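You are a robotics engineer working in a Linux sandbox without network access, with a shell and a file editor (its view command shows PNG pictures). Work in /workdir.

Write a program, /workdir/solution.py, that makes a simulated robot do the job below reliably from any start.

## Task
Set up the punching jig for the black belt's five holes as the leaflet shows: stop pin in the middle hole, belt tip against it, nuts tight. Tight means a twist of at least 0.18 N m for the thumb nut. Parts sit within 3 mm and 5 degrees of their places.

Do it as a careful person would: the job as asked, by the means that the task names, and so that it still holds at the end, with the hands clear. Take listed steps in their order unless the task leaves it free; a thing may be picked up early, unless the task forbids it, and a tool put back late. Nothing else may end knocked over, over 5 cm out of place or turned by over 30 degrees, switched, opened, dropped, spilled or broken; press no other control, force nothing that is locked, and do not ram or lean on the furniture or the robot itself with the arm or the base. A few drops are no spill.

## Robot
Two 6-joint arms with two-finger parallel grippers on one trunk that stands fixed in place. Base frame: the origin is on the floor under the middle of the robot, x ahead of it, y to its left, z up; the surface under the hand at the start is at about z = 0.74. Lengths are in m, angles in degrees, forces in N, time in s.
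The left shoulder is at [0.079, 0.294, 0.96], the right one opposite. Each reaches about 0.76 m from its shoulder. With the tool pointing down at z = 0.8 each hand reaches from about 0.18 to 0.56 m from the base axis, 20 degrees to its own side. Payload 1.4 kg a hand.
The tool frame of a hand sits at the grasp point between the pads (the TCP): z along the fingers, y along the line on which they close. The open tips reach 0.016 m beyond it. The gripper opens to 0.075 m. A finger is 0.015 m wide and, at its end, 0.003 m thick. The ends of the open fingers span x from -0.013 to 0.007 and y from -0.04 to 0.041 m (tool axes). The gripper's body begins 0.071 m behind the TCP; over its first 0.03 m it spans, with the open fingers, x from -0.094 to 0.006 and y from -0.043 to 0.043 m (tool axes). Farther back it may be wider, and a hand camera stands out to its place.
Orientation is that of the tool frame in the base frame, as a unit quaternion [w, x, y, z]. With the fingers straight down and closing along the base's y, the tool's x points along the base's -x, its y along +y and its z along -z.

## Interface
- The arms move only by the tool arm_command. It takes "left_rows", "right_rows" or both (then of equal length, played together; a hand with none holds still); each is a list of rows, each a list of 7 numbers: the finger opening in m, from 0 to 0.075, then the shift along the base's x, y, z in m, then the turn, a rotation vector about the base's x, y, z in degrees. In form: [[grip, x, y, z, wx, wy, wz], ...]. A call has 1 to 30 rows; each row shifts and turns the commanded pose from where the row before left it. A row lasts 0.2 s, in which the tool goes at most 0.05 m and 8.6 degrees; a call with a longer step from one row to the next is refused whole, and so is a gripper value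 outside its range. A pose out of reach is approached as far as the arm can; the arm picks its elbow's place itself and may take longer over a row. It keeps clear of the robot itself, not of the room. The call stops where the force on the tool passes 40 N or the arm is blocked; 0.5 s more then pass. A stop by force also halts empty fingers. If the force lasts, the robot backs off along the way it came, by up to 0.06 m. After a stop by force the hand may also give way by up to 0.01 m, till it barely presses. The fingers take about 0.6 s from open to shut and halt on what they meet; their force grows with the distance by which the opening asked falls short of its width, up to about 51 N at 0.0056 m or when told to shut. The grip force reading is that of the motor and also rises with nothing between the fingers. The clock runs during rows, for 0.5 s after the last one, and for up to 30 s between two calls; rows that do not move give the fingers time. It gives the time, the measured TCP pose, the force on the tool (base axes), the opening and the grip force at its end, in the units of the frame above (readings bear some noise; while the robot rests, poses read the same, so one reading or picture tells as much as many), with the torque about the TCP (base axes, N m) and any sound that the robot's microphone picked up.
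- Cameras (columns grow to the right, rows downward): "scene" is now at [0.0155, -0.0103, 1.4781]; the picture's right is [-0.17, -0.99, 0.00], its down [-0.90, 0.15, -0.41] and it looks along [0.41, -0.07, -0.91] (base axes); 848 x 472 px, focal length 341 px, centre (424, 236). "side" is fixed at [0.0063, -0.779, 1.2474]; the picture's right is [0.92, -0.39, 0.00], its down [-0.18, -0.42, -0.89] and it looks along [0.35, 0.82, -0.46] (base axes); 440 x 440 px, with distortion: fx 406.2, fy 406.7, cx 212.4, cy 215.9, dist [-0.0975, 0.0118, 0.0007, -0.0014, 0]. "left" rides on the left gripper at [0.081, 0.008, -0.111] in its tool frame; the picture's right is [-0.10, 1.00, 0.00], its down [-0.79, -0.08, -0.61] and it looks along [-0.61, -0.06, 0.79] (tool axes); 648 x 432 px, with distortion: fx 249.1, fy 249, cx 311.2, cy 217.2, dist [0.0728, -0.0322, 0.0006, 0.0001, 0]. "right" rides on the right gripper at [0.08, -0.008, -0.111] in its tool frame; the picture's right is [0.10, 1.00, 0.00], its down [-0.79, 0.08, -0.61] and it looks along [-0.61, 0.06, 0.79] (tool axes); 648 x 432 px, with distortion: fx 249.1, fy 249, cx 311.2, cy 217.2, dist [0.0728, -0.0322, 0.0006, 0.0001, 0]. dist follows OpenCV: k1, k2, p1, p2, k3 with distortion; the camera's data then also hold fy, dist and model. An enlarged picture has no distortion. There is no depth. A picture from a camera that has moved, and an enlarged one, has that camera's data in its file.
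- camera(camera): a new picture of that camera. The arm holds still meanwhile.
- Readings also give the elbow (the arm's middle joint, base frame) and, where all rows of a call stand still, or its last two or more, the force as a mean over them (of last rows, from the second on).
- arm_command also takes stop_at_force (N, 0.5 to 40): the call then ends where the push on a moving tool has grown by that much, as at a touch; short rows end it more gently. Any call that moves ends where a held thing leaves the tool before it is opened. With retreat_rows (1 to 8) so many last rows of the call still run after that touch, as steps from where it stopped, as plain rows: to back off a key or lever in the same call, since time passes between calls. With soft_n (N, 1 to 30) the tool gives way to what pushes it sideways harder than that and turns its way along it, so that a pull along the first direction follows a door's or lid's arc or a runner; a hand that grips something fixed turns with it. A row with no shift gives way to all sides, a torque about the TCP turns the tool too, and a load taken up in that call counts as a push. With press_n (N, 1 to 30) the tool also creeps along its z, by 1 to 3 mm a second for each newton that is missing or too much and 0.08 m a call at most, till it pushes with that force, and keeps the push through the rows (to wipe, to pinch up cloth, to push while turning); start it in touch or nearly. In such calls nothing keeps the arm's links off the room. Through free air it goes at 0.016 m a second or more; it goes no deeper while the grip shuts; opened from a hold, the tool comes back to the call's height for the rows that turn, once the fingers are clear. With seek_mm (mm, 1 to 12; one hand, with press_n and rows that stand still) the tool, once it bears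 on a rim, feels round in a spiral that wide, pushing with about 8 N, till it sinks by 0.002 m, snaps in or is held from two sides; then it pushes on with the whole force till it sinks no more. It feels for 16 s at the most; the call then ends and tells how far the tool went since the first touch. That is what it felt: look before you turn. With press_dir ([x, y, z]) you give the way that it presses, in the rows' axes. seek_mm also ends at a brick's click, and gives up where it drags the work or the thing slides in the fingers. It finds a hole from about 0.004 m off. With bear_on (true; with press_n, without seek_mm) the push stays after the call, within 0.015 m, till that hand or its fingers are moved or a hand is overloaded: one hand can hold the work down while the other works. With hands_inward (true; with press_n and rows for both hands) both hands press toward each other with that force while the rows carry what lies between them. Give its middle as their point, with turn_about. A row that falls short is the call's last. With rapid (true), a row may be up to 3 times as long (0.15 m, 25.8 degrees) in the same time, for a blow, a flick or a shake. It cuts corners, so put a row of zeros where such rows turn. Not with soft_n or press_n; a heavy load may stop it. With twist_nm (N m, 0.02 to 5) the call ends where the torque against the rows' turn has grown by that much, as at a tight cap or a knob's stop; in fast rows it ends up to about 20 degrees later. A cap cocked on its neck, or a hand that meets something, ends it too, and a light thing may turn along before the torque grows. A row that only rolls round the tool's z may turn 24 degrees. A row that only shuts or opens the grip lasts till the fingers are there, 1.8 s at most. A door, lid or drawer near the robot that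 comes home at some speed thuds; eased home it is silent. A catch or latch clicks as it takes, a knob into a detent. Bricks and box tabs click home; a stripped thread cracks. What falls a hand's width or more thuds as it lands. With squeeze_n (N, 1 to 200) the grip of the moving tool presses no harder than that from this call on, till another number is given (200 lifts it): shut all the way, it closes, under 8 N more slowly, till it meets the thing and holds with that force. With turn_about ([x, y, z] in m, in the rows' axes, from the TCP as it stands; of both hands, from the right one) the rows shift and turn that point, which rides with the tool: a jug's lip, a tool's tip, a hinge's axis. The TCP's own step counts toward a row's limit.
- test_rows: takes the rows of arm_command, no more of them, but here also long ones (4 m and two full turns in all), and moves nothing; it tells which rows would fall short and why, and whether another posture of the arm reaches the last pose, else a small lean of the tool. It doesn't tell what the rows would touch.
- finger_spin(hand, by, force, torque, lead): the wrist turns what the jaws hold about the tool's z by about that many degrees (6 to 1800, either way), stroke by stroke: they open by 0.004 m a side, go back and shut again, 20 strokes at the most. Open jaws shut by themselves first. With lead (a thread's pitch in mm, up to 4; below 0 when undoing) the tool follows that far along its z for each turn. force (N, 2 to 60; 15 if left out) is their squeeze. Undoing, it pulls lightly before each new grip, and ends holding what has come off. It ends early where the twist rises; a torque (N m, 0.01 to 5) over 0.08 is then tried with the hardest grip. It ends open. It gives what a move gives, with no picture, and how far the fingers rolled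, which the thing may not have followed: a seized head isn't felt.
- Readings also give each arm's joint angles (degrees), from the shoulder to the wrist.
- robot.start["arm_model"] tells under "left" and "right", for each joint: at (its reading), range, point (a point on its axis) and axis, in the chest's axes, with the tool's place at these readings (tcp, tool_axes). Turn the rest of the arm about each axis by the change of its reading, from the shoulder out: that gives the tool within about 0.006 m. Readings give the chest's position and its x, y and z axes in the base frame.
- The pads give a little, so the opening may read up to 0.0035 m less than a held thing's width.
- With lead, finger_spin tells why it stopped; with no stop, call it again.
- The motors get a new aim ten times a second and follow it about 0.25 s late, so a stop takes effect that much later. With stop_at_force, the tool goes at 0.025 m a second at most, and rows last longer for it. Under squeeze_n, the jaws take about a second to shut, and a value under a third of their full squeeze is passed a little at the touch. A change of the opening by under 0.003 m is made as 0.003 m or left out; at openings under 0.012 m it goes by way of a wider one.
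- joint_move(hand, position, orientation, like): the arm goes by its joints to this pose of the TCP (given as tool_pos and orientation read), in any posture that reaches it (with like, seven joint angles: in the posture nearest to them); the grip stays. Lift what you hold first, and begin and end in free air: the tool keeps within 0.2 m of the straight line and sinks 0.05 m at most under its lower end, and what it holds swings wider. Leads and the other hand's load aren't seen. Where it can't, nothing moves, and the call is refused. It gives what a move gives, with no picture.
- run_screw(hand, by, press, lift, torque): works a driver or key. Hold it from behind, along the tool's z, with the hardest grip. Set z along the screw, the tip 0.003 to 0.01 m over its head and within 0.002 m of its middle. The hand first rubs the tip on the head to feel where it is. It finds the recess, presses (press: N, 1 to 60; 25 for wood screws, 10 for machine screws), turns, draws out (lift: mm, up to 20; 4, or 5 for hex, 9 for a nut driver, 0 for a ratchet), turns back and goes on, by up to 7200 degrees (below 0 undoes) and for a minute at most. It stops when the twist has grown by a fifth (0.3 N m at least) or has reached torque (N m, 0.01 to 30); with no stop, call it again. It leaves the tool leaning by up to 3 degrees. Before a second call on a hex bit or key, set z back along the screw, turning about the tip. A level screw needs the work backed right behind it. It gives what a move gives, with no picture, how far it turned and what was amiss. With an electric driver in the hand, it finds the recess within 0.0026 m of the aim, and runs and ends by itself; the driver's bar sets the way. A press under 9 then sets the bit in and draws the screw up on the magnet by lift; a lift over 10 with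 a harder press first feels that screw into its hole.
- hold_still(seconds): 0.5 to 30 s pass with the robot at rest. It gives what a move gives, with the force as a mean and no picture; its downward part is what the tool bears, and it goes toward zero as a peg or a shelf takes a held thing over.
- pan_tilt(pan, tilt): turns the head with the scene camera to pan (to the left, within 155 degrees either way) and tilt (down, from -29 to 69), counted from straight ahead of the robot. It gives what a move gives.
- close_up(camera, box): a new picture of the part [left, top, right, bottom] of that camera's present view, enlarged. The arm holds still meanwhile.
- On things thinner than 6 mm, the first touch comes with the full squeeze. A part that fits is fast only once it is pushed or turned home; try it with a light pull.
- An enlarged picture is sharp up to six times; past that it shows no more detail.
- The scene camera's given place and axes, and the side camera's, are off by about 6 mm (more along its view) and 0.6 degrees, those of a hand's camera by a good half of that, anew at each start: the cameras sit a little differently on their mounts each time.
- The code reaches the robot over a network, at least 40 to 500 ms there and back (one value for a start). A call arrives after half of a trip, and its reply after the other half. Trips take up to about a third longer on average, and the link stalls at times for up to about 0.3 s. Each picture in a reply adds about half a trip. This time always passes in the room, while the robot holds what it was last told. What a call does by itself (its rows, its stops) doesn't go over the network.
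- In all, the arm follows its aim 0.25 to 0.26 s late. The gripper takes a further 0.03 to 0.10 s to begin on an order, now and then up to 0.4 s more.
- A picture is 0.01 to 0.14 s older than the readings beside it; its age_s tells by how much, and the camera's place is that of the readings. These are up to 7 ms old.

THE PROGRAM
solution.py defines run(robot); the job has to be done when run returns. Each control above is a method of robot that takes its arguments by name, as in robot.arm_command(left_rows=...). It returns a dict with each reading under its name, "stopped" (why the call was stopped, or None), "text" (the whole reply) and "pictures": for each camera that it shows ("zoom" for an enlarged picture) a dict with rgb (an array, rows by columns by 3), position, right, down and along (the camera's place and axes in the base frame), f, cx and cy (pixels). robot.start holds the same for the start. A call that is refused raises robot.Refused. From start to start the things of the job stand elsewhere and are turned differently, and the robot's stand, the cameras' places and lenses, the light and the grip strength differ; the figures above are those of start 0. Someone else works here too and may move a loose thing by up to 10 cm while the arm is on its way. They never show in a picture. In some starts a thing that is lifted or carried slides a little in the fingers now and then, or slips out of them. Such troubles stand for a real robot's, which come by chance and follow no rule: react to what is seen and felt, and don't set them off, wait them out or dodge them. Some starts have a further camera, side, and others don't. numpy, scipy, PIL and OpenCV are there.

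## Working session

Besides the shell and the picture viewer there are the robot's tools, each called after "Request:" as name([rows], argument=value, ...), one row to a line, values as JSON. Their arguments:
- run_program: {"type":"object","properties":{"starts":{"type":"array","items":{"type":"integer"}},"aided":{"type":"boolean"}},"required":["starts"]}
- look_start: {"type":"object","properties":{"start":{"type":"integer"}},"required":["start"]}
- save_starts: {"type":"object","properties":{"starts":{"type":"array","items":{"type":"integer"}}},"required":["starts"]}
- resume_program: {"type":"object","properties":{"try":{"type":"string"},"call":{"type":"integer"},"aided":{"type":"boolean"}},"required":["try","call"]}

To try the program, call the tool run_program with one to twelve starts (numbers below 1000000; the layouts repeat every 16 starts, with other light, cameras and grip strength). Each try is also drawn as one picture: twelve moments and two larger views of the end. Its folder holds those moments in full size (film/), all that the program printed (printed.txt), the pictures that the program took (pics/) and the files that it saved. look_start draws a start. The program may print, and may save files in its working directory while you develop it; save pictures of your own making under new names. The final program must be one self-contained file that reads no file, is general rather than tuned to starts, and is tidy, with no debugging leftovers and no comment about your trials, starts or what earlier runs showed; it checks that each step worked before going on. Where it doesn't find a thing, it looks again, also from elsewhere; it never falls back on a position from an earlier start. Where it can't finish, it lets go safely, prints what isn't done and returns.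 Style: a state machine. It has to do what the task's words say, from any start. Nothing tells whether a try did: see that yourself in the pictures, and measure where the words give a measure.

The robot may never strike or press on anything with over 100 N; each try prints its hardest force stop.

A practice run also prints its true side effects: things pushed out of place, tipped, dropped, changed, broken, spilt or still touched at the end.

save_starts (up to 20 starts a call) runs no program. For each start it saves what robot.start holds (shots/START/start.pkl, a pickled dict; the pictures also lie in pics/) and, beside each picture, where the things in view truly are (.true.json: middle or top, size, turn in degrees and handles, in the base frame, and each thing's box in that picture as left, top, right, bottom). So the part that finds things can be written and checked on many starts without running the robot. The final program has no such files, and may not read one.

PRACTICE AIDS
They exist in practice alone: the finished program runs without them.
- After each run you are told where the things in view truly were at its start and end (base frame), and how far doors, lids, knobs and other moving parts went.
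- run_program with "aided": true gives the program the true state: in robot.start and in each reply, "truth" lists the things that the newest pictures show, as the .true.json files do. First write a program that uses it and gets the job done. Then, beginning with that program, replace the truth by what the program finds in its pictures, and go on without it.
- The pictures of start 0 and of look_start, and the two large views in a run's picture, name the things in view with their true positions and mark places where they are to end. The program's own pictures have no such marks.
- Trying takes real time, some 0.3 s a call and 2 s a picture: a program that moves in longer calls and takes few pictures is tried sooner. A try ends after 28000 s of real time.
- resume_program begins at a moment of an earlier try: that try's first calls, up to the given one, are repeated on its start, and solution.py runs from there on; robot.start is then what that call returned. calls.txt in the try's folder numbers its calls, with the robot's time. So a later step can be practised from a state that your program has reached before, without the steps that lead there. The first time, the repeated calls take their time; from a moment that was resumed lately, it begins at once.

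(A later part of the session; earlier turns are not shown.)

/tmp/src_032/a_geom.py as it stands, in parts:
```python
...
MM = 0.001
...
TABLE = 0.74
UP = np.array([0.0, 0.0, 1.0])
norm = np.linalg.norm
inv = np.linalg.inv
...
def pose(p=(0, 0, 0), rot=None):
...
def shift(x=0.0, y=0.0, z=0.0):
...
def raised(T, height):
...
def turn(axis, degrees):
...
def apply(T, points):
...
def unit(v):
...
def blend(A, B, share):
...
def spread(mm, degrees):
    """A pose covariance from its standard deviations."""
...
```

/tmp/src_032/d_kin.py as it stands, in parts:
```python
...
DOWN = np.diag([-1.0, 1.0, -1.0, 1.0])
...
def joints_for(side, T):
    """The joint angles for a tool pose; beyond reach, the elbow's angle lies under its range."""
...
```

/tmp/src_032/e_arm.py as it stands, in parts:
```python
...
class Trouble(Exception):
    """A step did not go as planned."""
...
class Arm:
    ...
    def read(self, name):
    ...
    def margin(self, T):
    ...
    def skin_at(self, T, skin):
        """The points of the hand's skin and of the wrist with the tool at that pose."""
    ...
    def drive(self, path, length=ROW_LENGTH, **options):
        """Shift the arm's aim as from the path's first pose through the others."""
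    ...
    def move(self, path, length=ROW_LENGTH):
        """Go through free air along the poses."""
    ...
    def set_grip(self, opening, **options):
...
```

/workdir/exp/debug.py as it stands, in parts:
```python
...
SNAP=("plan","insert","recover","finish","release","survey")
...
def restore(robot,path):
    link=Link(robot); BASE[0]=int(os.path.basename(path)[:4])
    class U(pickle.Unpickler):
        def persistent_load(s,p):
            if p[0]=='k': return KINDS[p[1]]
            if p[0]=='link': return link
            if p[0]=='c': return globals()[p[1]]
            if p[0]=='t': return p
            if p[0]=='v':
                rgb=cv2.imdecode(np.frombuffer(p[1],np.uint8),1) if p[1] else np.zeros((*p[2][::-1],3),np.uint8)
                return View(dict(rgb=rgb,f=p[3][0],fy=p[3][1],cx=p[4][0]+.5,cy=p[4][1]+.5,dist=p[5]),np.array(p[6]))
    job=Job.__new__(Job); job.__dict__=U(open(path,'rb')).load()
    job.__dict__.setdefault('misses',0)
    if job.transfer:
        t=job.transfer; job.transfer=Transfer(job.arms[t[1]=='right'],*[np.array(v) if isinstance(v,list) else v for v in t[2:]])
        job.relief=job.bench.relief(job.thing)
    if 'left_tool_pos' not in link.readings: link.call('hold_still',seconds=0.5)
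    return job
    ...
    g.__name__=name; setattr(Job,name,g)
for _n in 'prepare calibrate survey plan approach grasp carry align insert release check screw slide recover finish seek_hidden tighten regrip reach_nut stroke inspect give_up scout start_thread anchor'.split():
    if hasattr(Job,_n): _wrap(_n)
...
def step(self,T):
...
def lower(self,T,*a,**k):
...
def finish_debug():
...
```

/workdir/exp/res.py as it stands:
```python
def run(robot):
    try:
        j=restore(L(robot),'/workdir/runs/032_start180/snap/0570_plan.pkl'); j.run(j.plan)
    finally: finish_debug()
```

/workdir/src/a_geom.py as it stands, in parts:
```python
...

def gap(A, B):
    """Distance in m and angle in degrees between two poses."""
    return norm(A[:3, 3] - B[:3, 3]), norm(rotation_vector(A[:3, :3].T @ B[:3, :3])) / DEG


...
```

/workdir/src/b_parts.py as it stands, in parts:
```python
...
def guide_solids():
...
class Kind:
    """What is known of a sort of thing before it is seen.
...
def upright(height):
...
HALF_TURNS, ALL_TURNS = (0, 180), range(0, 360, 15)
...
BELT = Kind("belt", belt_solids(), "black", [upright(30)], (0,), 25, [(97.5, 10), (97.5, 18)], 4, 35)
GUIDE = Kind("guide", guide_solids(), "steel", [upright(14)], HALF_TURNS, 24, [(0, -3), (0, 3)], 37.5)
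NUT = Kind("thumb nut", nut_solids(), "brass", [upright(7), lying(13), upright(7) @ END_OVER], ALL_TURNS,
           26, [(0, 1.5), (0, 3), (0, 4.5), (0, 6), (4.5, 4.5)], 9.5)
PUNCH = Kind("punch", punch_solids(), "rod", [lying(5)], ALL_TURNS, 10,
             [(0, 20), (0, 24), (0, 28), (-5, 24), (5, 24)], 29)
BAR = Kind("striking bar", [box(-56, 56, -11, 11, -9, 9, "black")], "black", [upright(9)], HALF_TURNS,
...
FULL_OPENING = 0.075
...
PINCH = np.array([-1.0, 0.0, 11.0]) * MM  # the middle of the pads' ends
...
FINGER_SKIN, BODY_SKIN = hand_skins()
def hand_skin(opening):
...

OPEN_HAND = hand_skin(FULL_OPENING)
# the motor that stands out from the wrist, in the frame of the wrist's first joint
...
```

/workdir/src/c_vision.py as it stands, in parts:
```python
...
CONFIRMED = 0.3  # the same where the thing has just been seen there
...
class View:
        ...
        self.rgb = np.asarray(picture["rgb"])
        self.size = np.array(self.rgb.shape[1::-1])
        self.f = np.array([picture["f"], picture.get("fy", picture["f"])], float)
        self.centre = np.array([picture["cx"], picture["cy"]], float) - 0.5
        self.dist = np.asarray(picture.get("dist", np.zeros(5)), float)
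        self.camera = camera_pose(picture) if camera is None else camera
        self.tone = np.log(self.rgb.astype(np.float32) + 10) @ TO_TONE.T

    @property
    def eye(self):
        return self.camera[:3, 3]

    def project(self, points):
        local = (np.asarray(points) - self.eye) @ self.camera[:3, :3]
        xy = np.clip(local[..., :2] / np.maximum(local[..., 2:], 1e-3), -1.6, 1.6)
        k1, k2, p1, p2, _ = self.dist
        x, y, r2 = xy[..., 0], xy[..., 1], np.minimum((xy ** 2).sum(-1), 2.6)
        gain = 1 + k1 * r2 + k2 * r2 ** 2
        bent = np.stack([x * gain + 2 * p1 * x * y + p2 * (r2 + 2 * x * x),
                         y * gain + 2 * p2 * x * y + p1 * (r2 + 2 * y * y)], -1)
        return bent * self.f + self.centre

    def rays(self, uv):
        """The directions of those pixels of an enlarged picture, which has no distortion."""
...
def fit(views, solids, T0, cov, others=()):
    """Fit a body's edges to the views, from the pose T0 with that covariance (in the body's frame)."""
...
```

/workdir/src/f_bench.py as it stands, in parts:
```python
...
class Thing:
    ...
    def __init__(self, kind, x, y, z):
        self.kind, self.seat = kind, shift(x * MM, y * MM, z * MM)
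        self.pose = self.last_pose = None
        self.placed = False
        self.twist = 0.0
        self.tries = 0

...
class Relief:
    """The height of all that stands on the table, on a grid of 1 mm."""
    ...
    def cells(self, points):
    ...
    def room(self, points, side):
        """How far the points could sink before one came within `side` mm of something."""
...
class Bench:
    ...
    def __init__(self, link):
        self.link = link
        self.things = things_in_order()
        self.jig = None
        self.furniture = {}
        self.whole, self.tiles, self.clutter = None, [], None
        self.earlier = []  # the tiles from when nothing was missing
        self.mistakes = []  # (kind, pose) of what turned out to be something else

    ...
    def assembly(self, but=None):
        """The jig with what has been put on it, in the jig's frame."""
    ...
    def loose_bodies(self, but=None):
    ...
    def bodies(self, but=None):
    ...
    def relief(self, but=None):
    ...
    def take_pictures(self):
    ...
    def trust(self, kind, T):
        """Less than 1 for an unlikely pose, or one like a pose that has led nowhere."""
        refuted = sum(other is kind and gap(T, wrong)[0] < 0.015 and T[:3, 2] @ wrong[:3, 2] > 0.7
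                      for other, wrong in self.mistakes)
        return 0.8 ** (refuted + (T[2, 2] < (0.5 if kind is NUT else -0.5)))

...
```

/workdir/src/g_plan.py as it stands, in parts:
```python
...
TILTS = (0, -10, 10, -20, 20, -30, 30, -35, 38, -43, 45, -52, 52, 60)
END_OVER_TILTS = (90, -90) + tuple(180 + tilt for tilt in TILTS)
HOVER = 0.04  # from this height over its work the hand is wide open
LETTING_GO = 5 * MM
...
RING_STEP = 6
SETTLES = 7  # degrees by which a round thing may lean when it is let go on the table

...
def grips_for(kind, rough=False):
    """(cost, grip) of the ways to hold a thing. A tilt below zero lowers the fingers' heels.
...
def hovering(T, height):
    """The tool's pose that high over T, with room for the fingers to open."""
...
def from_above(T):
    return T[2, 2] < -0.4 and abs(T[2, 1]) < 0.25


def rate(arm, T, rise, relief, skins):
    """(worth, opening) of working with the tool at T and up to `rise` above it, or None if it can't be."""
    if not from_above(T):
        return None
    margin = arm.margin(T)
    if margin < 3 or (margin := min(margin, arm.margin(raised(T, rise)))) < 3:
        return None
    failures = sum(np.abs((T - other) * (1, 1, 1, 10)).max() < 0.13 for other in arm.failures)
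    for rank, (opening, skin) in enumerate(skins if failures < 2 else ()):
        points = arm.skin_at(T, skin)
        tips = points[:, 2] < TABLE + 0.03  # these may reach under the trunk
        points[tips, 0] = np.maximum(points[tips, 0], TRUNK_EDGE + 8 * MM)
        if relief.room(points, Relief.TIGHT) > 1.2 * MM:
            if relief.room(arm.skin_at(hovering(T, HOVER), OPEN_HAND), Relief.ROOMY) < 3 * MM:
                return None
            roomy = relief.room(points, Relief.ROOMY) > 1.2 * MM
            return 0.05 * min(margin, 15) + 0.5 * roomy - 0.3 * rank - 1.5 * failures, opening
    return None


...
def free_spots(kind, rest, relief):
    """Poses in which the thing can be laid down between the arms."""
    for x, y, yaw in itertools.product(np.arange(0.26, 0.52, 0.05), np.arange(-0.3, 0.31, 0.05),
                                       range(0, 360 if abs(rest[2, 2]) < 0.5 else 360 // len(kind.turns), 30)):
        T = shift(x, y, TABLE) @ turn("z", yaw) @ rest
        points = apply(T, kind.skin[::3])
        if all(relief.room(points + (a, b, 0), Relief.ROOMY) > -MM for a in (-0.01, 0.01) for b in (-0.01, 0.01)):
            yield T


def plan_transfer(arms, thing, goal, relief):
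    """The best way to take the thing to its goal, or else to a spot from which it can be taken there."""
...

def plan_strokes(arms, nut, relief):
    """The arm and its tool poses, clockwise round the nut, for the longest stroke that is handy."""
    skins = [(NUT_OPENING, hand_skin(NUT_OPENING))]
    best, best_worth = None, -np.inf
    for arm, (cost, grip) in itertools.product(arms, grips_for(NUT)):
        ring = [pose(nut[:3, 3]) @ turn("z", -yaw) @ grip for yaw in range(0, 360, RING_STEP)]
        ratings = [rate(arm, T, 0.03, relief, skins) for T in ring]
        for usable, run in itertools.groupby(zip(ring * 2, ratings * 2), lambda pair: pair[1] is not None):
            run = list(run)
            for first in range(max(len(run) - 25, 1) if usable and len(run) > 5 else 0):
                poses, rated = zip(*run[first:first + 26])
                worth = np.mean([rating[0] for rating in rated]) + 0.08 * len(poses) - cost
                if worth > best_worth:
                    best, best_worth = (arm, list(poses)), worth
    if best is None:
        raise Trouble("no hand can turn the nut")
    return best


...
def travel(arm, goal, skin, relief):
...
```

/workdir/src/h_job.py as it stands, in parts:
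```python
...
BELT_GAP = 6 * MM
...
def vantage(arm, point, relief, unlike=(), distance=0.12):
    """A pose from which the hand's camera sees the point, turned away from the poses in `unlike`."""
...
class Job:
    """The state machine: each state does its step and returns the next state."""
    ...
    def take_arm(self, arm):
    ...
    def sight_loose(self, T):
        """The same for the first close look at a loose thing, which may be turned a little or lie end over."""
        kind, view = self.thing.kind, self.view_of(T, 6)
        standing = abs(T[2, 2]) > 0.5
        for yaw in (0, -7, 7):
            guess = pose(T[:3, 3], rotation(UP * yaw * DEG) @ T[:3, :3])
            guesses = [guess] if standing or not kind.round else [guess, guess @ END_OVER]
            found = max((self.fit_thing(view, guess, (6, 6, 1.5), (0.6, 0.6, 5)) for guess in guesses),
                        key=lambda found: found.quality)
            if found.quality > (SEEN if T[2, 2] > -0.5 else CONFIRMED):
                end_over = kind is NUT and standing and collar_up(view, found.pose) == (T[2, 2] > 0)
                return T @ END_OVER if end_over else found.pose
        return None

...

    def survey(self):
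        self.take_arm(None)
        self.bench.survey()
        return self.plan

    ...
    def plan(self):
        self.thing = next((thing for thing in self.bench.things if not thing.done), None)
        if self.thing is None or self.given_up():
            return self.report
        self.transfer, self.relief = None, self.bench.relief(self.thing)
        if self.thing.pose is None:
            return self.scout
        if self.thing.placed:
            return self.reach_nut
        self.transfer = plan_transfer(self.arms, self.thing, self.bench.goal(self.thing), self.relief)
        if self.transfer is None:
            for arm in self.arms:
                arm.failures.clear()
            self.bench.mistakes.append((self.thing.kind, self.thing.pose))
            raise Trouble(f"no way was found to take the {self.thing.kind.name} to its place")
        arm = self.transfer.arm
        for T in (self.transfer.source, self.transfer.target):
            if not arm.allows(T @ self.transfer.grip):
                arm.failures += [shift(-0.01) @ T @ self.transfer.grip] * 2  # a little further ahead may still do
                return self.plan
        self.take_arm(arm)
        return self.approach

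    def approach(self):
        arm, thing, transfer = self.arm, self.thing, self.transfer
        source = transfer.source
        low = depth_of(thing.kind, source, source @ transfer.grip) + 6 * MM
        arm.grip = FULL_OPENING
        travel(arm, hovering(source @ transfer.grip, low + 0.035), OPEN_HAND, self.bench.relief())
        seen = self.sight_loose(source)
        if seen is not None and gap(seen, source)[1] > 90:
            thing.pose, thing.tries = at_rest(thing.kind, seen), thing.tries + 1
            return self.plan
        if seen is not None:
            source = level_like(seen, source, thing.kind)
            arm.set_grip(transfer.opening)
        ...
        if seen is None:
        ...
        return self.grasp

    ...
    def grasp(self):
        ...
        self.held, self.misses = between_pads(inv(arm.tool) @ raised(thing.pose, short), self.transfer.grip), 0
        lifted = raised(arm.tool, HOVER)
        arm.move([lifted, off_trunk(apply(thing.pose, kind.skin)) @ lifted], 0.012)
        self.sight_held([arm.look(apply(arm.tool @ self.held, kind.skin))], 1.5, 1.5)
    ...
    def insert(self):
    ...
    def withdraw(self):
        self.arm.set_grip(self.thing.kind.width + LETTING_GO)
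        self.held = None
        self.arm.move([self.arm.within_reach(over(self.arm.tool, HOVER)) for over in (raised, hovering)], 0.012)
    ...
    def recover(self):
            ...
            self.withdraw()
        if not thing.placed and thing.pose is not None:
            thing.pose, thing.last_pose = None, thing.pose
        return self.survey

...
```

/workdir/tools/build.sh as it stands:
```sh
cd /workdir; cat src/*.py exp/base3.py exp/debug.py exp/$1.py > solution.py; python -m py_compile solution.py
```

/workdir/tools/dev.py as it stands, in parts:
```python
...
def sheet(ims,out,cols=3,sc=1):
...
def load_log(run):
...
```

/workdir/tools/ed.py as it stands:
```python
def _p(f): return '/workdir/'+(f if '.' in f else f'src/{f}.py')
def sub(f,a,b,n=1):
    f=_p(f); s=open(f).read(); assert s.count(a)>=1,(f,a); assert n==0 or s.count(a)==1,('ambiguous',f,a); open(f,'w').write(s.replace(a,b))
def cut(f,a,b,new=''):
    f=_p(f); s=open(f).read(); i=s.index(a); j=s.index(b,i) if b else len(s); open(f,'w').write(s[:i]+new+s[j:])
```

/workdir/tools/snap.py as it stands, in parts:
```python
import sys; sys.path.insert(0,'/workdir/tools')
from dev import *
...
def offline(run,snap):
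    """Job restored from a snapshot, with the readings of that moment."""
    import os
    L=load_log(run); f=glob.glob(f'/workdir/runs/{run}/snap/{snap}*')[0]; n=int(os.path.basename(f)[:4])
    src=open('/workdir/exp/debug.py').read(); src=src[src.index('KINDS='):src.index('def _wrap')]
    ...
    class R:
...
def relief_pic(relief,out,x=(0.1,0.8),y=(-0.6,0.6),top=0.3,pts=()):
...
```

```bash
cd /workdir; grep -H DROPPED runs/034_*/debug.txt | cut -c10-100; cat > /tmp/v1.py <<'EOF'
import sys; sys.path.insert(0,'/workdir/tools')
from snap import *
globals().update(g)
ims=[]
for run,p in (('192',(0.545,0.039)),('195',(0.339,0.058)),('197',(0.477,-0.205)),('198',(0.452,-0.169)),('201',(0.328,-0.013))):
    run='034_start'+run; s=sorted(glob.glob(f'/workdir/runs/{run}/snap/*_plan.pkl'))[-1]
    j,L=offline(run,os.path.basename(s)[:9])
    P=np.array([*p,TABLE]); t=min(j.bench.tiles,key=lambda t:norm(t.project(P)-t.centre)); u,v=t.project(P).astype(int)
    im=cv2.warpAffine(t.rgb,np.float32([[2,0,200-2*u],[0,2,170-2*v]]),(400,340),flags=cv2.INTER_CUBIC); cv2.putText(im,run,(4,14),0,0.5,(255,0,255),1); ims.append(im)
sheet(ims,'/tmp/o.png',3)
EOF
python /tmp/v1.py
```

```text
start192/debug.txt:374    DROPPED at [ 0.32 -0.06  0.84] 
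start192/debug.txt:552    DROPPED at [ 0.32 -0.19  0.8 ] 
start192/debug.txt:776    DROPPED at [ 0.47 -0.28  0.85] 
start192/debug.txt:863    DROPPED at [ 0.42 -0.08  0.87] 
start193/debug.txt:79    DROPPED at [0.56 0.19 0.84] 
start193/debug.txt:329    DROPPED at [0.31 0.09 0.84] 
start193/debug.txt:786    DROPPED at [ 0.34 -0.13  0.87] 
start193/debug.txt:889    DROPPED at [ 0.35 -0.09  0.88] 
start193/debug.txt:1041    DROPPED at [ 0.52 -0.38  0.85] 
start193/debug.txt:1133    DROPPED at [0.5  0.13 0.87] 
start194/debug.txt:140    DROPPED at [ 0.39 -0.25  0.84] 
start194/debug.txt:234    DROPPED at [ 0.3  -0.21  0.83] 
start194/debug.txt:336    DROPPED at [0.33 0.05 0.84] 
start194/debug.txt:427    DROPPED at [ 0.31 -0.43  0.8 ] 
start194/debug.txt:774    DROPPED at [ 0.47 -0.38  0.85] 
start195/debug.txt:79    DROPPED at [ 0.38 -0.04  0.81] 
start195/debug.txt:274    DROPPED at [ 0.41 -0.02  0.84] 
start197/debug.txt:80    DROPPED at [0.39 0.28 0.81] 
start197/debug.txt:170    DROPPED at [ 0.48 -0.17  0.85] 
start198/debug.txt:210    DROPPED at [ 0.28 -0.03  0.95] 
start198/debug.txt:309    DROPPED at [0.39 0.   0.84] 
start198/debug.txt:864    DROPPED at [ 0.47 -0.25  0.87] 
start198/debug.txt:959    DROPPED at [ 0.44 -0.19  0.87] 
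start200/debug.txt:136    DROPPED at [0.44 0.09 0.83] 
start201/debug.txt:161    DROPPED at [0.41 0.03 0.85] 
```

View /tmp/o.png

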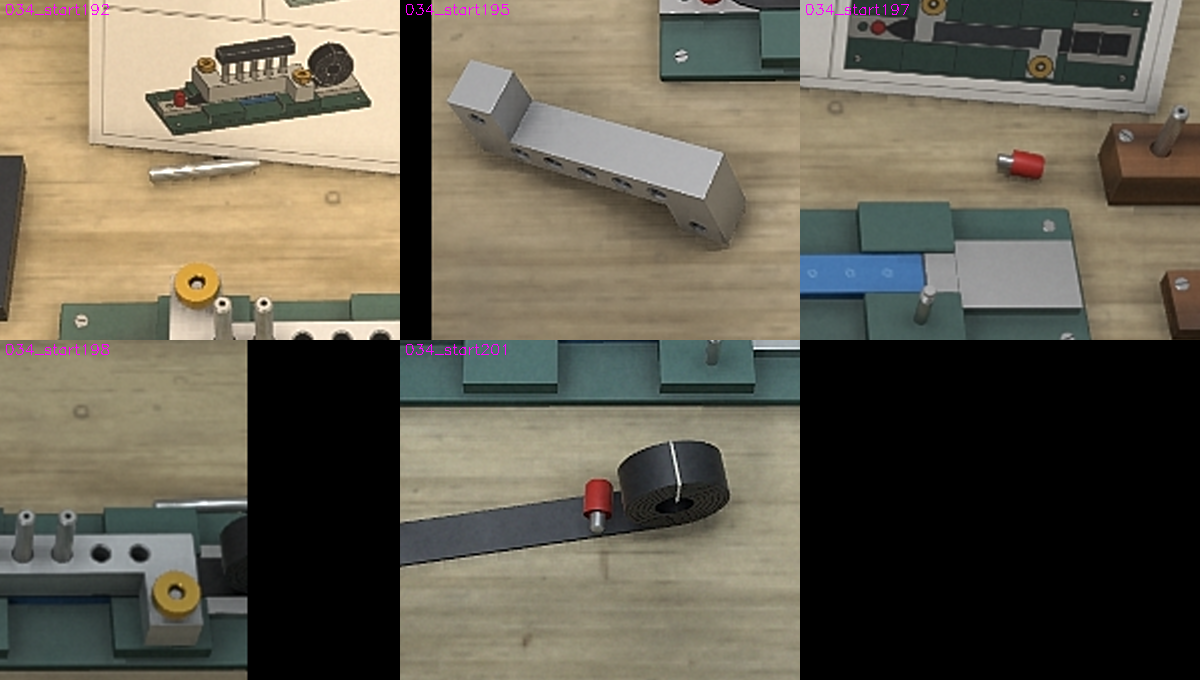

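```bash
cd /workdir && cat > /tmp/v2.py <<'EOF'
import sys,re,time; sys.path.insert(0,'/workdir/tools')
from snap import *
globals().update(g)
from collections import Counter
def case(run):
    run='034_start'+run; ls=open(f'/workdir/runs/{run}/debug.txt').read().split('\n')
    k=next(i for i,l in enumerate(ls) if 'no way was found' in l); n=int([l for l in ls[:k] if '== plan' in l][0 if 0 else -1].split()[0])
    j,L=offline(run,'%04d_plan'%n); t=next(t for t in j.bench.things if not t.done); return j,t,n
if __name__=='__main__':
  ims=[]
  for run in ('192','197','198','201'):
    j,t,n=case(run); R=j.bench.relief(t); kind=t.kind
    print(run,n,kind.name,t.pose[:3,3],t.pose[:3,2],[len(a.failures) for a in j.arms])
    for arm in j.arms:
        rows=[]
        for cost,grip in grips_for(kind,True):
            for turned in kind.turns:
                T=t.pose@turned@grip
                if not from_above(T): continue
                P=arm.skin_at(T,hand_skin(kind.width+7*MM)); i,jj=R.cells(P); room=P[:,2]-R.widened[1][i,jj]; w=room.argmin()
                rows.append((round(np.degrees(np.arctan2(-grip[2,0],-grip[2,2]))),*(apply(grip,PINCH)[[0,2]]*1e3).round(1),round(arm.margin(T)),round(room[w]*1e3,1),(apply(inv(T),P[w])*1e3).round(),round(R.room(arm.skin_at(hovering(T,HOVER),OPEN_HAND),6)*1e3)))
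        rows=[r for r in rows if r[3]>3]; rows.sort(key=lambda r:-r[4])
        for r in rows[:3]: print('   ',arm.side,*r)
    relief_pic(R,'/tmp/r.png',(0.2,0.7),(-0.45,0.3),pts=[apply(t.pose,kind.skin)]); ims.append(np.array(Image.open('/tmp/r.png')))
  sheet(ims,'/tmp/o.png',2,0.8)
EOF
python /tmp/v2.py
```

```text
192 874 punch [0.542 0.037 0.745] [ 0.158 -0.987  0.   ] [6, 17]
    left 128 -5.0 -24.0 52 1.5 [-72.  47. -58.] -50
    left 137 -5.0 -24.0 44 1.4 [ 6.  9. 16.] -49
    left 128 0.0 -28.0 52 -3.3 [ 6.  9. 16.] -51
    right -52 5.0 24.0 6 -154.4 [108. -28. -98.] -134
    right -52 0.0 20.0 5 -159.4 [108. -28. -98.] -129
    right -52 0.0 24.0 6 -159.4 [108. -28. -98.] -139
197 181 stop pin [ 0.478 -0.214  0.748] [-0.255 -0.967  0.   ] [1, 1]
    right -90 2.5 8.0 43 -2.7 [ -75.  -92. -140.] -5
    right -90 0.0 6.0 43 -5.2 [ -75.  -92. -140.] -7
    right -90 2.5 4.0 43 -7.6 [ -82.  -88. -135.] -5
198 971 punch [ 0.449 -0.174  0.745] [-0.012  1.     0.   ] [1, 3]
    left -52 5.0 24.0 31 -32.0 [100. -21. -98.] -10
    left -52 0.0 28.0 33 -33.7 [ 94. -28. -98.] -15
    left -52 0.0 24.0 31 -37.0 [100. -21. -98.] -15
    right 128 -5.0 -24.0 30 -8.3 [ 6.  9. 16.] -38
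    right 128 0.0 -20.0 31 -13.3 [ 6.  9. 16.] -43
    right 128 0.0 -24.0 30 -13.3 [ 6.  9. 16.] -43
201 174 stop pin [ 0.327 -0.011  0.748] [ 0.998 -0.063  0.   ] [3, 0]
    left 90 -2.5 4.0 44 -40.4 [ -7. -15.  16.] -14
    left 90 -2.5 8.0 44 -41.3 [ -7. -15.  16.] -14
    left 90 0.0 3.0 45 -42.7 [ -7. -15.  16.] -17
    right -120 2.5 -4.0 8 -36.3 [ -90.    5. -148.] -16
    right -120 2.5 -8.0 8 -36.3 [ -90.  -15. -148.] -16
    right -120 0.0 -6.0 8 -38.8 [ -90.  -15. -148.] -19
```

View /tmp/o.png

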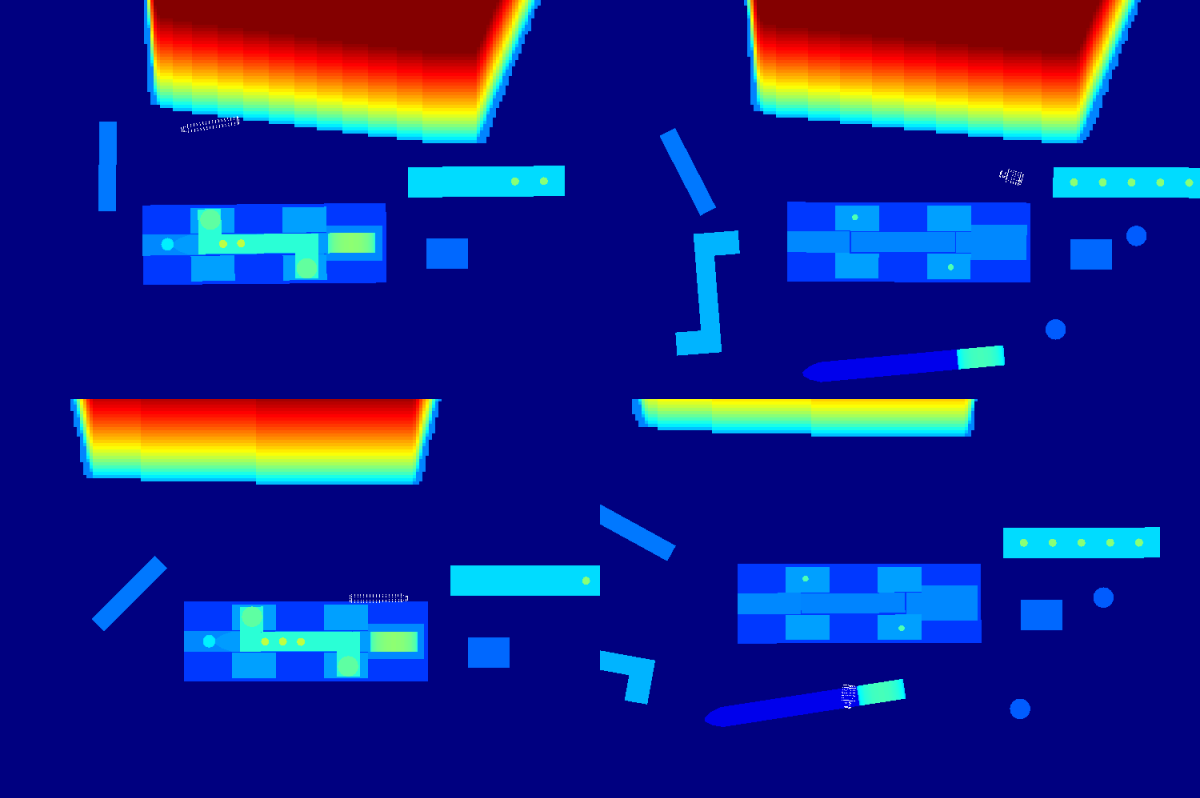

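```bash
cd /workdir && cat > /tmp/v3.py <<'EOF'
import sys,re,time; sys.path.insert(0,'/workdir/tools')
import snap
from snap import *
globals().update(g)
import functools
snap.load_log=functools.cache(lambda run: pickle.load(open(f'/workdir/runs/{run}/log.pkl','rb')))
for run in sys.argv[1:]:
    out=[]
    for s in sorted(glob.glob(f'/workdir/runs/{run}/snap/*_plan.pkl')):
        j,L=offline(run,os.path.basename(s)[:9]); b=j.bench; t=b.things[2]
        if not t.placed: continue
        goal=b.goal(t)
        f=fit(b.tiles,BELT.solids,goal,spread(np.array([3,0.7,0.3]),0.2),b.bodies(t)); fj=fit(b.tiles,b.assembly(t),b.jig,spread(np.array([1,1,0.3]),0.1),b.loose_bodies()+[t.body])
        out.append('%.1f/%.1f'%((inv(goal)@f.pose)[0,3]*1e3,(inv(b.jig)@fj.pose)[0,3]*1e3))
    print(run[4:],' '.join(out),'q%.2f'%f.quality,flush=True); snap.load_log.cache_clear()
EOF
(python /tmp/v3.py 034_start198 034_start192 034_start193 034_start194 032_start160 032_start161 > /tmp/o1.txt 2>&1 & python /tmp/v3.py 032_start163 032_start164 032_start166 032_start170 032_start171 032_start173 > /tmp/o2.txt 2>&1; wait); cut -c1-200 /tmp/o1.txt /tmp/o2.txt
```

```text
start198 -1.0/-0.2 2.3/-0.0 2.3/0.1 2.3/0.1 2.3/0.1 2.3/0.1 2.4/0.1 2.4/0.1 2.3/0.0 2.3/0.0 2.3/-0.0 2.4/-0.0 2.4/-0.0 2.3/-0.0 2.4/-0.0 2.4/-0.0 2.3/-0.0 2.4/-0.0 2.4/-0.0 2.4/-0.0 2.4/-0.0 2.3/-0.0 
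start192 -0.6/-0.1 -0.6/-0.1 -0.5/-0.1 -0.6/-0.1 -0.6/-0.1 -0.5/-0.1 -0.6/-0.1 -0.6/-0.1 -0.6/-0.1 -0.6/-0.1 -0.6/-0.1 -0.7/-0.2 -0.5/-0.1 -0.5/-0.1 -0.6/-0.1 -0.5/-0.1 -0.6/-0.1 -0.6/-0.1 -0.6/-0.1 -
start193 -1.5/-0.1 -1.5/-0.1 -1.5/-0.0 -1.5/-0.0 -1.5/-0.0 -1.5/-0.0 -1.5/0.0 -1.5/0.0 -1.5/0.0 -1.5/0.0 -1.5/-0.0 -1.5/-0.0 -1.5/-0.0 -1.5/0.0 -1.5/0.0 -1.5/0.0 -1.5/0.0 -1.5/0.0 -1.5/0.1 q0.88
start194 -1.0/-0.1 -1.0/-0.1 -0.9/-0.1 -0.9/-0.1 -0.9/-0.1 -0.9/-0.1 -0.9/-0.1 -0.9/-0.1 -0.9/-0.1 -1.0/-0.1 -0.9/-0.2 -1.0/-0.2 -1.0/-0.2 -1.0/-0.2 -1.0/-0.1 q0.90
start160 -1.3/-0.1 -1.3/-0.3 -1.3/-0.3 -1.3/-0.2 -1.3/-0.2 -1.3/-0.2 -1.3/-0.2 -1.3/-0.2 -1.3/-0.2 -1.3/-0.2 -1.3/-0.2 -1.3/-0.2 q0.89
start161 -1.5/-0.0 -1.7/-0.1 -1.7/-0.1 -1.6/-0.1 -1.6/-0.1 -1.7/-0.0 -1.6/-0.1 -1.6/-0.2 -1.7/-0.2 -1.7/-0.2 -1.6/-0.2 -1.7/-0.0 q0.86
start163 -1.1/-0.0 -1.1/-0.0 -1.1/-0.0 -1.1/-0.0 -1.1/-0.0 -1.1/-0.0 -1.1/0.0 -1.1/-0.0 -1.1/-0.1 -1.1/-0.1 -1.1/-0.1 -1.1/-0.1 -1.1/-0.1 -1.1/-0.1 q0.85
start164 -1.2/-0.1 -1.2/-0.1 -1.2/-0.1 -1.3/-0.1 -1.3/-0.1 -1.3/-0.1 -1.3/-0.1 -1.3/-0.1 -1.3/-0.1 -1.2/-0.0 -1.2/-0.1 -1.3/-0.1 -1.2/-0.1 -1.2/-0.1 -1.2/-0.2 -1.2/-0.0 q0.87
start166 -0.8/-0.1 -0.8/-0.1 -0.8/-0.0 -0.8/-0.1 -0.9/-0.2 -0.9/-0.2 -0.9/-0.2 -0.9/-0.2 -0.9/-0.1 -0.9/-0.1 -0.9/-0.1 -0.9/-0.2 -0.9/-0.2 -0.9/-0.2 -0.9/-0.1 q0.87
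start170 -1.4/-0.0 -1.4/0.1 -1.4/0.1 -1.4/0.0 -1.4/0.0 -1.4/0.0 -1.4/0.0 -1.4/-0.1 -1.4/-0.1 -1.4/-0.1 -1.4/-0.1 -1.4/0.0 q0.84
start171 -1.4/-0.1 -1.5/-0.1 -1.5/-0.1 -1.5/-0.1 -1.5/-0.1 -1.5/-0.1 -1.4/-0.2 -1.5/-0.2 -1.5/-0.3 -1.2/-0.3 -1.5/-0.4 -1.5/-0.1 q0.85
start173 -1.4/-0.1 -1.4/0.0 -1.4/0.0 -1.4/0.0 -1.4/-0.0 -1.4/0.1 -1.4/0.1 -1.4/0.1 -1.4/0.2 -1.4/0.2 -1.4/0.2 -1.4/0.1 q0.87
```

```bash
cd /workdir && cat > /tmp/e.py <<'EOF'
import sys; sys.path.insert(0,'/workdir/tools')
from ed import *
# ---- parts
sub('b_parts','''GUIDE = Kind("guide", guide_solids(), "steel", [upright(14)], HALF_TURNS, 24, [(0, -3), (0, 3)], 37.5)''',
'''GUIDE = Kind("guide", guide_solids(), "steel", [upright(14), upright(30.8) @ turn("x", 90) @ turn("z", 14.8)],
             HALF_TURNS, 24, [(0, -3), (0, 3)], 37.5)''')
sub('b_parts','''[(0, 20), (0, 24), (0, 28), (-5, 24), (5, 24)], 29)''','''[(0, 20), (0, 24), (0, 28)] + [(x, 24) for x in (-2.5, 2.5, -5, 5)], 29)''')
sub('b_parts','''OPEN_HAND = hand_skin(FULL_OPENING)''','''OPEN_HAND, SHUT_HAND = hand_skin(FULL_OPENING), hand_skin(0)''')
# ---- vision
sub('c_vision','''            yaws = (np.arange(0, 360, 15) if abs(rest[2, 2]) < 0.5 else [0]) if kind.round \\
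                else np.arange(0, 360 / len(kind.turns), 5)
''','''            yaws = range(0, 360, 6) if on_its_side(rest) else [0] if kind.round else range(0, 360 // len(kind.turns), 5)
''')
sub('a_geom','''def gap(A, B):''','''def on_its_side(T):
    return abs(T[2, 2]) < 0.5


def gap(A, B):''')
# ---- bench
sub('f_bench','''        self.pose = self.last_pose = None
        self.placed = False
''','''        self.pose = self.last_pose = None
        self.placed = False
        self.shoves = []  # the tool's poses from which it has been pushed
''')
sub('f_bench','''    @property
    def body(self):
        return self.kind.solids, self.pose
''','''    @property
    def body(self):
        return self.kind.solids, self.pose

    def lose(self):
        if self.pose is not None:
            self.placed, self.pose, self.last_pose = False, None, self.pose
''')
sub('f_bench','''        self.mistakes = []  # (kind''','''        self.belt_seen = None  # the belt's pose in the pictures from when it had just been placed
        self.mistakes = []  # (kind''')
sub('f_bench','''(T[2, 2] < (0.5 if kind is NUT else -0.5))''','''(T[2, 2] < (0.5 if kind in (NUT, GUIDE) else -0.5))''')
sub('f_bench','''    def survey(self):
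        """Bring the places of the loose things up to date."""
        self.take_pictures()
''','''    def watch_belt(self):
        """Nothing holds the belt at the stop, so a knock may undo that step."""
        belt = next(thing for thing in self.things if thing.kind is BELT)
        if belt.placed:
            seen = fit(self.tiles, BELT.solids, belt.pose, spread(np.array([3, 0.7, 0.3]), 0.2), self.bodies(belt))
            if self.belt_seen is None:
                self.belt_seen = seen.pose
            elif gap(seen.pose, self.belt_seen)[0] > 1.2 * MM or seen.quality < CONFIRMED:
                self.belt_seen = None
                belt.lose()

    def survey(self):
        """Bring the places of the loose things up to date."""
        self.take_pictures()
        self.watch_belt()
''')
# ---- planning
sub('g_plan','END_OVER_TILTS = (90, -90) + tuple(180 + tilt for tilt in TILTS)','END_OVER_TILTS = (*range(70, 111, 10), *range(-110, -59, 10), *(180 + tilt for tilt in TILTS))')
sub('g_plan','abs(T[2, 1]) < 0.25','abs(T[2, 1]) < 0.27')
sub('g_plan','- 0.3 * rank - 1.5 * failures, opening','- 0.3 * rank - 2 * abs(T[2, 1]) - 1.5 * failures, opening')
sub('g_plan','range(0, 360 if abs(rest[2, 2]) < 0.5 else','range(0, 360 if on_its_side(rest) else')
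sub('g_plan','''SETTLES = 7''','''SHOVE = 0.04
SETTLES = 7''')
sub('g_plan','''def plan_strokes(''','''def ways_into_the_open(points, relief):
    """The level directions in which a thing with those points can slide, the one to the most room first."""
    x = np.arange(Relief.SHAPE[0])[:, None] * MM + Relief.CORNER[0]
    free = ((relief.height < TABLE + 5 * MM) & (x > 0.24) & (x < 0.6)).astype(np.uint8)
    room = np.minimum(cv2.distanceTransform(free, cv2.DIST_L2, 3) - cv2.distanceTransform(1 - free, cv2.DIST_L2, 3), 50)
    core = (points + points.mean(0)) / 2 + 2 * MM * UP
    ways = [way for way in (turn("z", yaw)[:3, 0] for yaw in range(0, 360, 15))
            if all(relief.room(core + along * way, Relief.TIGHT) > 0 for along in np.linspace(0.008, SHOVE + 0.01, 7))]
    return sorted(ways, key=lambda way: -room[tuple(relief.cells(points + SHOVE * way))].mean())


def plan_shove(arms, thing, relief, crowded):
    """The arm, and the poses between which its shut fingers push the thing free, or tip the guide upright.

    The relief leaves the thing out; `crowded` has it in.
    """
    points = apply(thing.pose, thing.kind.skin)
    bottom, top = points[:, 2].min(), points[:, 2].max()
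    if thing.kind is GUIDE and on_its_side(thing.pose):
        ways, levels = [-unit(thing.pose[:3, 2] * (1, 1, 0))], [top - 0.02]
        points = points[points[:, 2] > levels[0]]
    else:
        ways, levels = ways_into_the_open(points, relief), np.arange(bottom + 2 * MM, (bottom + top) / 2, 3.5 * MM)[:3]

    def clear(arm, T, among, side=Relief.TIGHT):
        return arm.margin(T) > 3 and among.room(arm.skin_at(T, SHUT_HAND), side) > 1.2 * MM

    def options(way):
        rear = points[points @ way < (points @ way).min() + 2 * MM].mean(0)
        for arm, level, yaw, tilt, lean in itertools.product(arms, levels, range(0, 360, 30), (0, -25, 25), (0, -25, 25)):
            T = pose(rear) @ turn("z", yaw) @ DOWN @ turn("y", tilt) @ turn("x", lean) @ shift(z=-16 * MM)
            T = raised(T, level - apply(T, FINGER_SKIN)[:, 2].min())
            end = pose(SHOVE * way) @ T
            if all(clear(arm, A, relief) for A in (end, blend(T, end, 0.5), T)):
                for back in np.arange(9, 19, 3) * MM:
                    start = pose(-back * way) @ T
                    if clear(arm, pose(3 * MM * way) @ start, crowded) and clear(arm, start, crowded) \\
                            and clear(arm, raised(start, HOVER), crowded, Relief.ROOMY) \\
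                            and all(gap(start, other)[0] > 0.01 for other in thing.shoves):
                        worth = clear(arm, start, relief, Relief.ROOMY) + 0.05 * min(arm.margin(start), 15)
                        yield worth - 0.01 * (abs(tilt) + abs(lean)) - 50 * (back + level), (arm, start, end)
                        break

    for way in ways:
        best = max(options(way), key=lambda option: option[0], default=None)
        if best:
            return best[1]
    raise Trouble(f"no way was found to get at the {thing.kind.name}")


def plan_strokes(''')
# ---- job
sub('h_job','standing = abs(T[2, 2]) > 0.5','standing = not on_its_side(T)')
sub('h_job','''            raise Trouble(f"no way was found to take the {self.thing.kind.name} to its place")
''','''            return self.shove
''')
sub('h_job','''    def approach(self):''','''    def shove(self):
        """Look closely at a thing that no grip can get at, and push it free with shut fingers."""
        thing, crowded = self.thing, self.bench.relief()
        self.take_arm(self.arms[int(thing.pose[1, 3] < 0)])
        travel(self.arm, vantage(self.arm, thing.pose[:3, 3], crowded), OPEN_HAND, crowded)
        seen = self.sight_loose(thing.pose)
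        if seen is None:
            raise Trouble(f"the {thing.kind.name} is not where it was")
        thing.pose, crowded = seen, self.bench.relief()
        arm, start, end = plan_shove(self.arms, thing, self.relief, crowded)
        thing.shoves.append(start)
        self.take_arm(arm)
        arm.set_grip(0, squeeze_n=10)
        travel(arm, raised(start, HOVER), SHUT_HAND, crowded)
        if arm.lower(start) > 3 * MM:
            raise Trouble(f"the fingers can't get down beside the {thing.kind.name}")
        arm.drive([arm.tool, end], 4 * MM, stop_at_force=20)
        arm.move([blend(arm.tool, start, 0.15)])
        self.withdraw()
        thing.pose, thing.tries = (end @ inv(start)) @ thing.pose, thing.tries + 1
        thing.lose()
        return self.survey

    def approach(self):''')
sub('h_job','''        lifted = raised(arm.tool, HOVER)
''','''        if kind is BELT and gap(thing.pose, self.bench.goal(thing))[0] < 2 * BELT_GAP:
            return self.slide
        lifted = raised(arm.tool, HOVER)
''')
sub('h_job','''        self.arm.set_grip(self.thing.kind.width + LETTING_GO)
        self.held = None''','''        self.arm.set_grip(min(self.thing.kind.width, self.arm.opening + 3 * MM) + LETTING_GO)
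        self.held = None''')
sub('h_job','''        if not thing.placed and thing.pose is not None:
            thing.pose, thing.last_pose = None, thing.pose
''','''        if not thing.placed:
            thing.lose()
''')
sub('exp/debug.py',"    job.__dict__.setdefault('misses',0)\n","    job.__dict__.setdefault('misses',0); job.bench.__dict__.setdefault('belt_seen',None)\n    for t in job.bench.things: t.__dict__.setdefault('shoves',[])\n")
sub('exp/debug.py',"start_thread anchor'","start_thread anchor shove'")
EOF
python /tmp/e.py; cat > /tmp/v4.py <<'EOF'
import sys; sys.path.insert(0,'/tmp')
from v2 import *
print(apply(GUIDE.rests[1],GUIDE.skin)[:,2].min(), np.sort(apply(GUIDE.rests[1],GUIDE.solids[0].corners)[:,2])[:2])
for run in sys.argv[1:]:
    j,t,n=case(run); R=j.bench.relief(t); kind=t.kind
    for a in j.arms: a.failures.clear()
    t0=time.time(); p=plan_transfer(j.arms,t,j.bench.goal(t),R); print(run,n,'transfer',p and (p.arm.side,np.degrees(np.arctan2(-p.grip[2,0],-p.grip[2,2])),p.final),'%.0fs'%(time.time()-t0))
    t0=time.time()
    print('  ways',[round(np.degrees(np.arctan2(w[1],w[0]))) for w in ways_into_the_open(apply(t.pose,kind.skin),R)])
    try: arm,s,e=plan_shove(j.arms,t,R,j.bench.relief()); print('  shove',arm.side,s[:3,3],(e-s)[:3,3],s[:3,2],joints_for(arm.side,s).round(),'%.0fs'%(time.time()-t0))
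    except Trouble as e: print('  ',e,'%.0fs'%(time.time()-t0))
EOF
(python /tmp/v4.py 192 197 > /tmp/o1.txt 2>&1 & python /tmp/v4.py 198 201 > /tmp/o2.txt 2>&1; wait); cut -c1-200 /tmp/o1.txt /tmp/o2.txt
```

```text
1.0275766450153906e-05 [0. 0.]
192 874 transfer None 3s
  ways [180, 165, -165, 150, 135, -150, -135, 120, 105, -120, 90, -105]
  shove left [0.538 0.086 0.758] [-0.026 -0.045  0.   ] [ 0.366 -0.211 -0.906] [-18.  52.  88.  16.  -5.  79.] 1s
197 181 transfer ('right', np.float64(-80.0), False) 5s
  ways [75, 90, 60, 105, 45, -60, -45, 30, 120, -135]
  shove right [ 0.464 -0.239  0.759] [0.013 0.05  0.   ] [ 0.423  0.    -0.906] [  9.  35. 115.   6.  -4.  -8.] 0s
1.0275766450153906e-05 [0. 0.]
198 971 transfer None 3s
  ways [0, 15, -15, 30, -30, 45, -45, 60, -60, -75, 75, -90, 90]
   no way was found to get at the punch 1s
201 174 transfer None 3s
  ways [105, 90, 120, 75, 135, 60, 150, 165, 45, 180, 30, -165, 15, 0, -15]
  shove right [ 0.301 -0.024  0.761] [0.028 0.048 0.   ] [ 0.366 -0.211 -0.906] [ 60.  45.  97.  37. -25.   0.] 2s
```

```bash
cd /workdir && cat > /tmp/e.py <<'EOF'
import sys; sys.path.insert(0,'/workdir/tools')
from ed import *
cut('g_plan','    def clear(arm, T, among','    for way in ways:','''    def clear(arm, T, among, side=Relief.TIGHT):
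        return arm.margin(T) > 3 and among.room(arm.skin_at(T, SHUT_HAND), side) > 1.2 * MM

    def touches(way):
        """(cost, pose) of the ways to put the fingertips to the thing's rear."""
        rear = points[points @ way < (points @ way).min() + 2 * MM].mean(0)
        for level, aside, yaw, tilt, lean in itertools.product(levels, (0, -4, 4), range(0, 360, 30), *[(0, -25, 25)] * 2):
            T = pose(rear + aside * MM * np.cross(UP, way)) @ turn("z", yaw) @ DOWN @ turn("y", tilt) @ turn("x", lean)
            T = T @ shift(z=-16 * MM)
            cost = 0.01 * (abs(tilt) + abs(lean)) + 0.2 * abs(aside) + 50 * level
            yield cost, raised(T, level - apply(T, FINGER_SKIN)[:, 2].min())

    def options(way):
        for (cost, T), arm in itertools.product(touches(way), arms):
            if all(clear(arm, pose(along * way) @ T, relief) for along in (0, SHOVE / 2, SHOVE)):
                starts = (pose(-back * MM * way) @ T for back in (9, 12, 15, 18))
                start = next((A for A in starts if clear(arm, pose(3 * MM * way) @ A, crowded)), None)
                if start is not None and clear(arm, start, crowded) \\
                        and clear(arm, raised(start, HOVER), crowded, Relief.ROOMY) \\
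                        and all(gap(start, other)[0] > 0.01 for other in thing.shoves):
                    worth = clear(arm, start, relief, Relief.ROOMY) + 0.05 * min(arm.margin(start), 15)
                    yield worth - cost - 50 * gap(start, T)[0], (arm, start, pose(SHOVE * way) @ T)

''')
EOF
python /tmp/e.py; (python /tmp/v4.py 192 > /tmp/o1.txt 2>&1 & python /tmp/v4.py 198 201 > /tmp/o2.txt 2>&1; wait); cut -c1-200 /tmp/o1.txt /tmp/o2.txt; grep -n "== plan\|== survey\|DROPPED" runs/034_start195/debug.txt | sed -n 8,16p
```

```text
1.0275766450153906e-05 [0. 0.]
192 874 transfer None 5s
  ways [180, 165, -165, 150, 135, -150, -135, 120, 105, -120, 90, -105]
  shove left [0.543 0.081 0.758] [-0.045 -0.026  0.   ] [ 0.366 -0.211 -0.906] [-18.  53.  86.  17.  -5.  79.] 1s
1.0275766450153906e-05 [0. 0.]
198 971 transfer None 4s
  ways [0, 15, -15, 30, -30, 45, -45, 60, -60, -75, 75, -90, 90]
  shove right [ 0.453 -0.127  0.758] [ 0.    -0.052  0.   ] [ 0.  0. -1.] [ 22.  57.  72.  51.  -0. -22.] 3s
201 174 transfer None 5s
  ways [105, 90, 120, 75, 135, 60, 150, 165, 45, 180, 30, -165, 15, 0, -15]
  shove left [ 0.353 -0.015  0.762] [-0.037  0.037  0.   ] [-0.174 -0.543 -0.821] [-37.  46.  94.  26. -33. -25.] 5s
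171:184 == survey stop pin t=309
173:190 == plan stop pin t=321
225:242 == survey belt t=385
227:247 == plan belt t=394
246:274    DROPPED at [ 0.41 -0.02  0.84] 
248:277 == survey guide t=441
279:297 == plan guide t=452
368:395 == survey guide t=647
399:416 == plan guide t=654
```

```bash
cd /workdir && cat > tools/multi.py <<'EOF'
"""multi.py RUN:SNAP ... : debug build that resumes from whichever snapshot fits, and stops once the thing in hand is done"""
import sys,glob,pickle,os
tab={}
for a in sys.argv[1:]:
    run,snap=a.split(':'); f=glob.glob(f'/workdir/runs/{run}/snap/{snap}*')[0]; b=os.path.basename(f)
    L=pickle.load(open(f'/workdir/runs/{run}/log.pkl','rb')); first=int(open(f'/workdir/runs/{run}/debug.txt').readline().split()[0])
    tab[float(L[int(b[:4])-1-first]['state']['clock'])]=(f,b[5:-4]); print(run,int(b[:4]),b[5:-4])
open('/workdir/exp/res.py','w').write(f'''TAB={tab!r}
def run(robot):
    try:
        f,state=TAB[min(TAB,key=lambda c:abs(c-robot.start['clock']))]
        j=restore(L(robot),f); last=j.bench.things.index(next(t for t in j.bench.things if not t.done)); plan=Job.plan
        def until(self):
            if all(t.placed for t in self.bench.things[:last+1]): print('recovered'); return None
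            return plan(self)
        until.__name__='plan'; Job.plan=until
        j.run(getattr(j,state))
    finally: finish_debug()
''')
os.system('sh /workdir/tools/build.sh res')
EOF
python tools/multi.py 034_start195:0277 034_start201:0174 034_start197:0181 034_start198:0971 034_start192:0874
```

```text
034_start195 277 survey
034_start201 174 recover
034_start197 181 plan
034_start198 971 survey
034_start192 874 recover
```

Request:
resume_program(try="034_start195", call=277)

```text
start 195: the program ran to its end; ended at 2650 s after 1512 calls; force stops 0; side effects: none; picture: runs/035_start195/film.png
truly, at the start (base frame, m): punching pad middle [0.473, 0.151, 0.745], turned 93.0 degrees; stop pin middle [0.542, -0.257, 0.754], turned 89.0 degrees; pointed belt blank middle [0.297, -0.201, 0.77], turned -89.0 degrees; punch guide middle [0.3, 0.127, 0.754], turned -125.0 degrees; drive punch middle [0.52, -0.333, 0.782], turned -90.0 degrees; drive punch middle [0.52, -0.369, 0.782], turned -90.0 degrees; drive punch middle [0.52, -0.405, 0.782], turned -90.0 degrees; drive punch middle [0.52, -0.441, 0.782], turned -90.0 degrees; drive punch middle [0.52, -0.477, 0.782], turned -90.0 degrees; striking bar middle [0.56, 0.059, 0.749], turned 61.0 degrees; thumb nut middle [0.354, -0.192, 0.747], turned 102.0 degrees; thumb nut middle [0.34, -0.411, 0.747], turned 119.0 degrees; brass buckle prong middle [0.332, -0.654, 0.751], turned to -0.0 degrees (shut 0.0, open 75.0); brass buckle middle [0.337, -0.698, 0.744], turned -84.0 degrees; leather washer middle [0.335, 0.333, 0.745], turned -90.0 degrees; belt keeper middle [0.455, -0.67, 0.747], turned -75.0 degrees
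truly, at the end (base frame, m): punching pad middle [0.445, -0.121, 0.755], turned 90.0 degrees; stop pin middle [0.445, -0.006, 0.765], turned -45.0 degrees; pointed belt blank middle [0.445, -0.14, 0.79], turned -90.0 degrees; punch guide middle [0.414, 0.01, 0.771], turned -117.0 degrees; drive punch middle [0.52, -0.333, 0.782], turned -90.0 degrees; drive punch middle [0.52, -0.369, 0.782], turned -90.0 degrees; drive punch middle [0.52, -0.405, 0.782], turned -90.0 degrees; drive punch middle [0.52, -0.441, 0.782], turned -90.0 degrees; drive punch middle [0.52, -0.477, 0.782], turned -90.0 degrees; striking bar middle [0.56, 0.059, 0.749], turned 61.0 degrees; thumb nut middle [0.354, -0.192, 0.747], turned 102.0 degrees; thumb nut middle [0.34, -0.411, 0.747], turned 119.0 degrees; leather washer middle [0.335, 0.525, 0.745], turned -90.0 degrees; leather washer middle [0.335, 0.461, 0.745], turned -90.0 degrees; brass buckle prong middle [0.332, -0.654, 0.751], turned to -0.0 degrees (shut 0.0, open 75.0); brass buckle middle [0.337, -0.698, 0.744], turned -84.0 degrees
truly, parts that move: brass buckle prong turns from 0 (shut) to 75 (open) degrees: -0 at the start, -0 to -0 on the way, -0 at the end
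scout: the guide is not to be seen
scout: the guide is not to be seen
scout: the guide is not to be seen
scout: the guide is not to be seen
scout: the guide is not to be seen
scout: the guide is not to be seen
scout: the guide is not to be seen
not done: placing the guide
not done: placing the thumb nut
not done: placing the thumb nut
not done: placing the punch
not done: placing the punch
not done: placing the punch
not done: placing the punch
not done: placing the punch
not done: placing the striking bar
```

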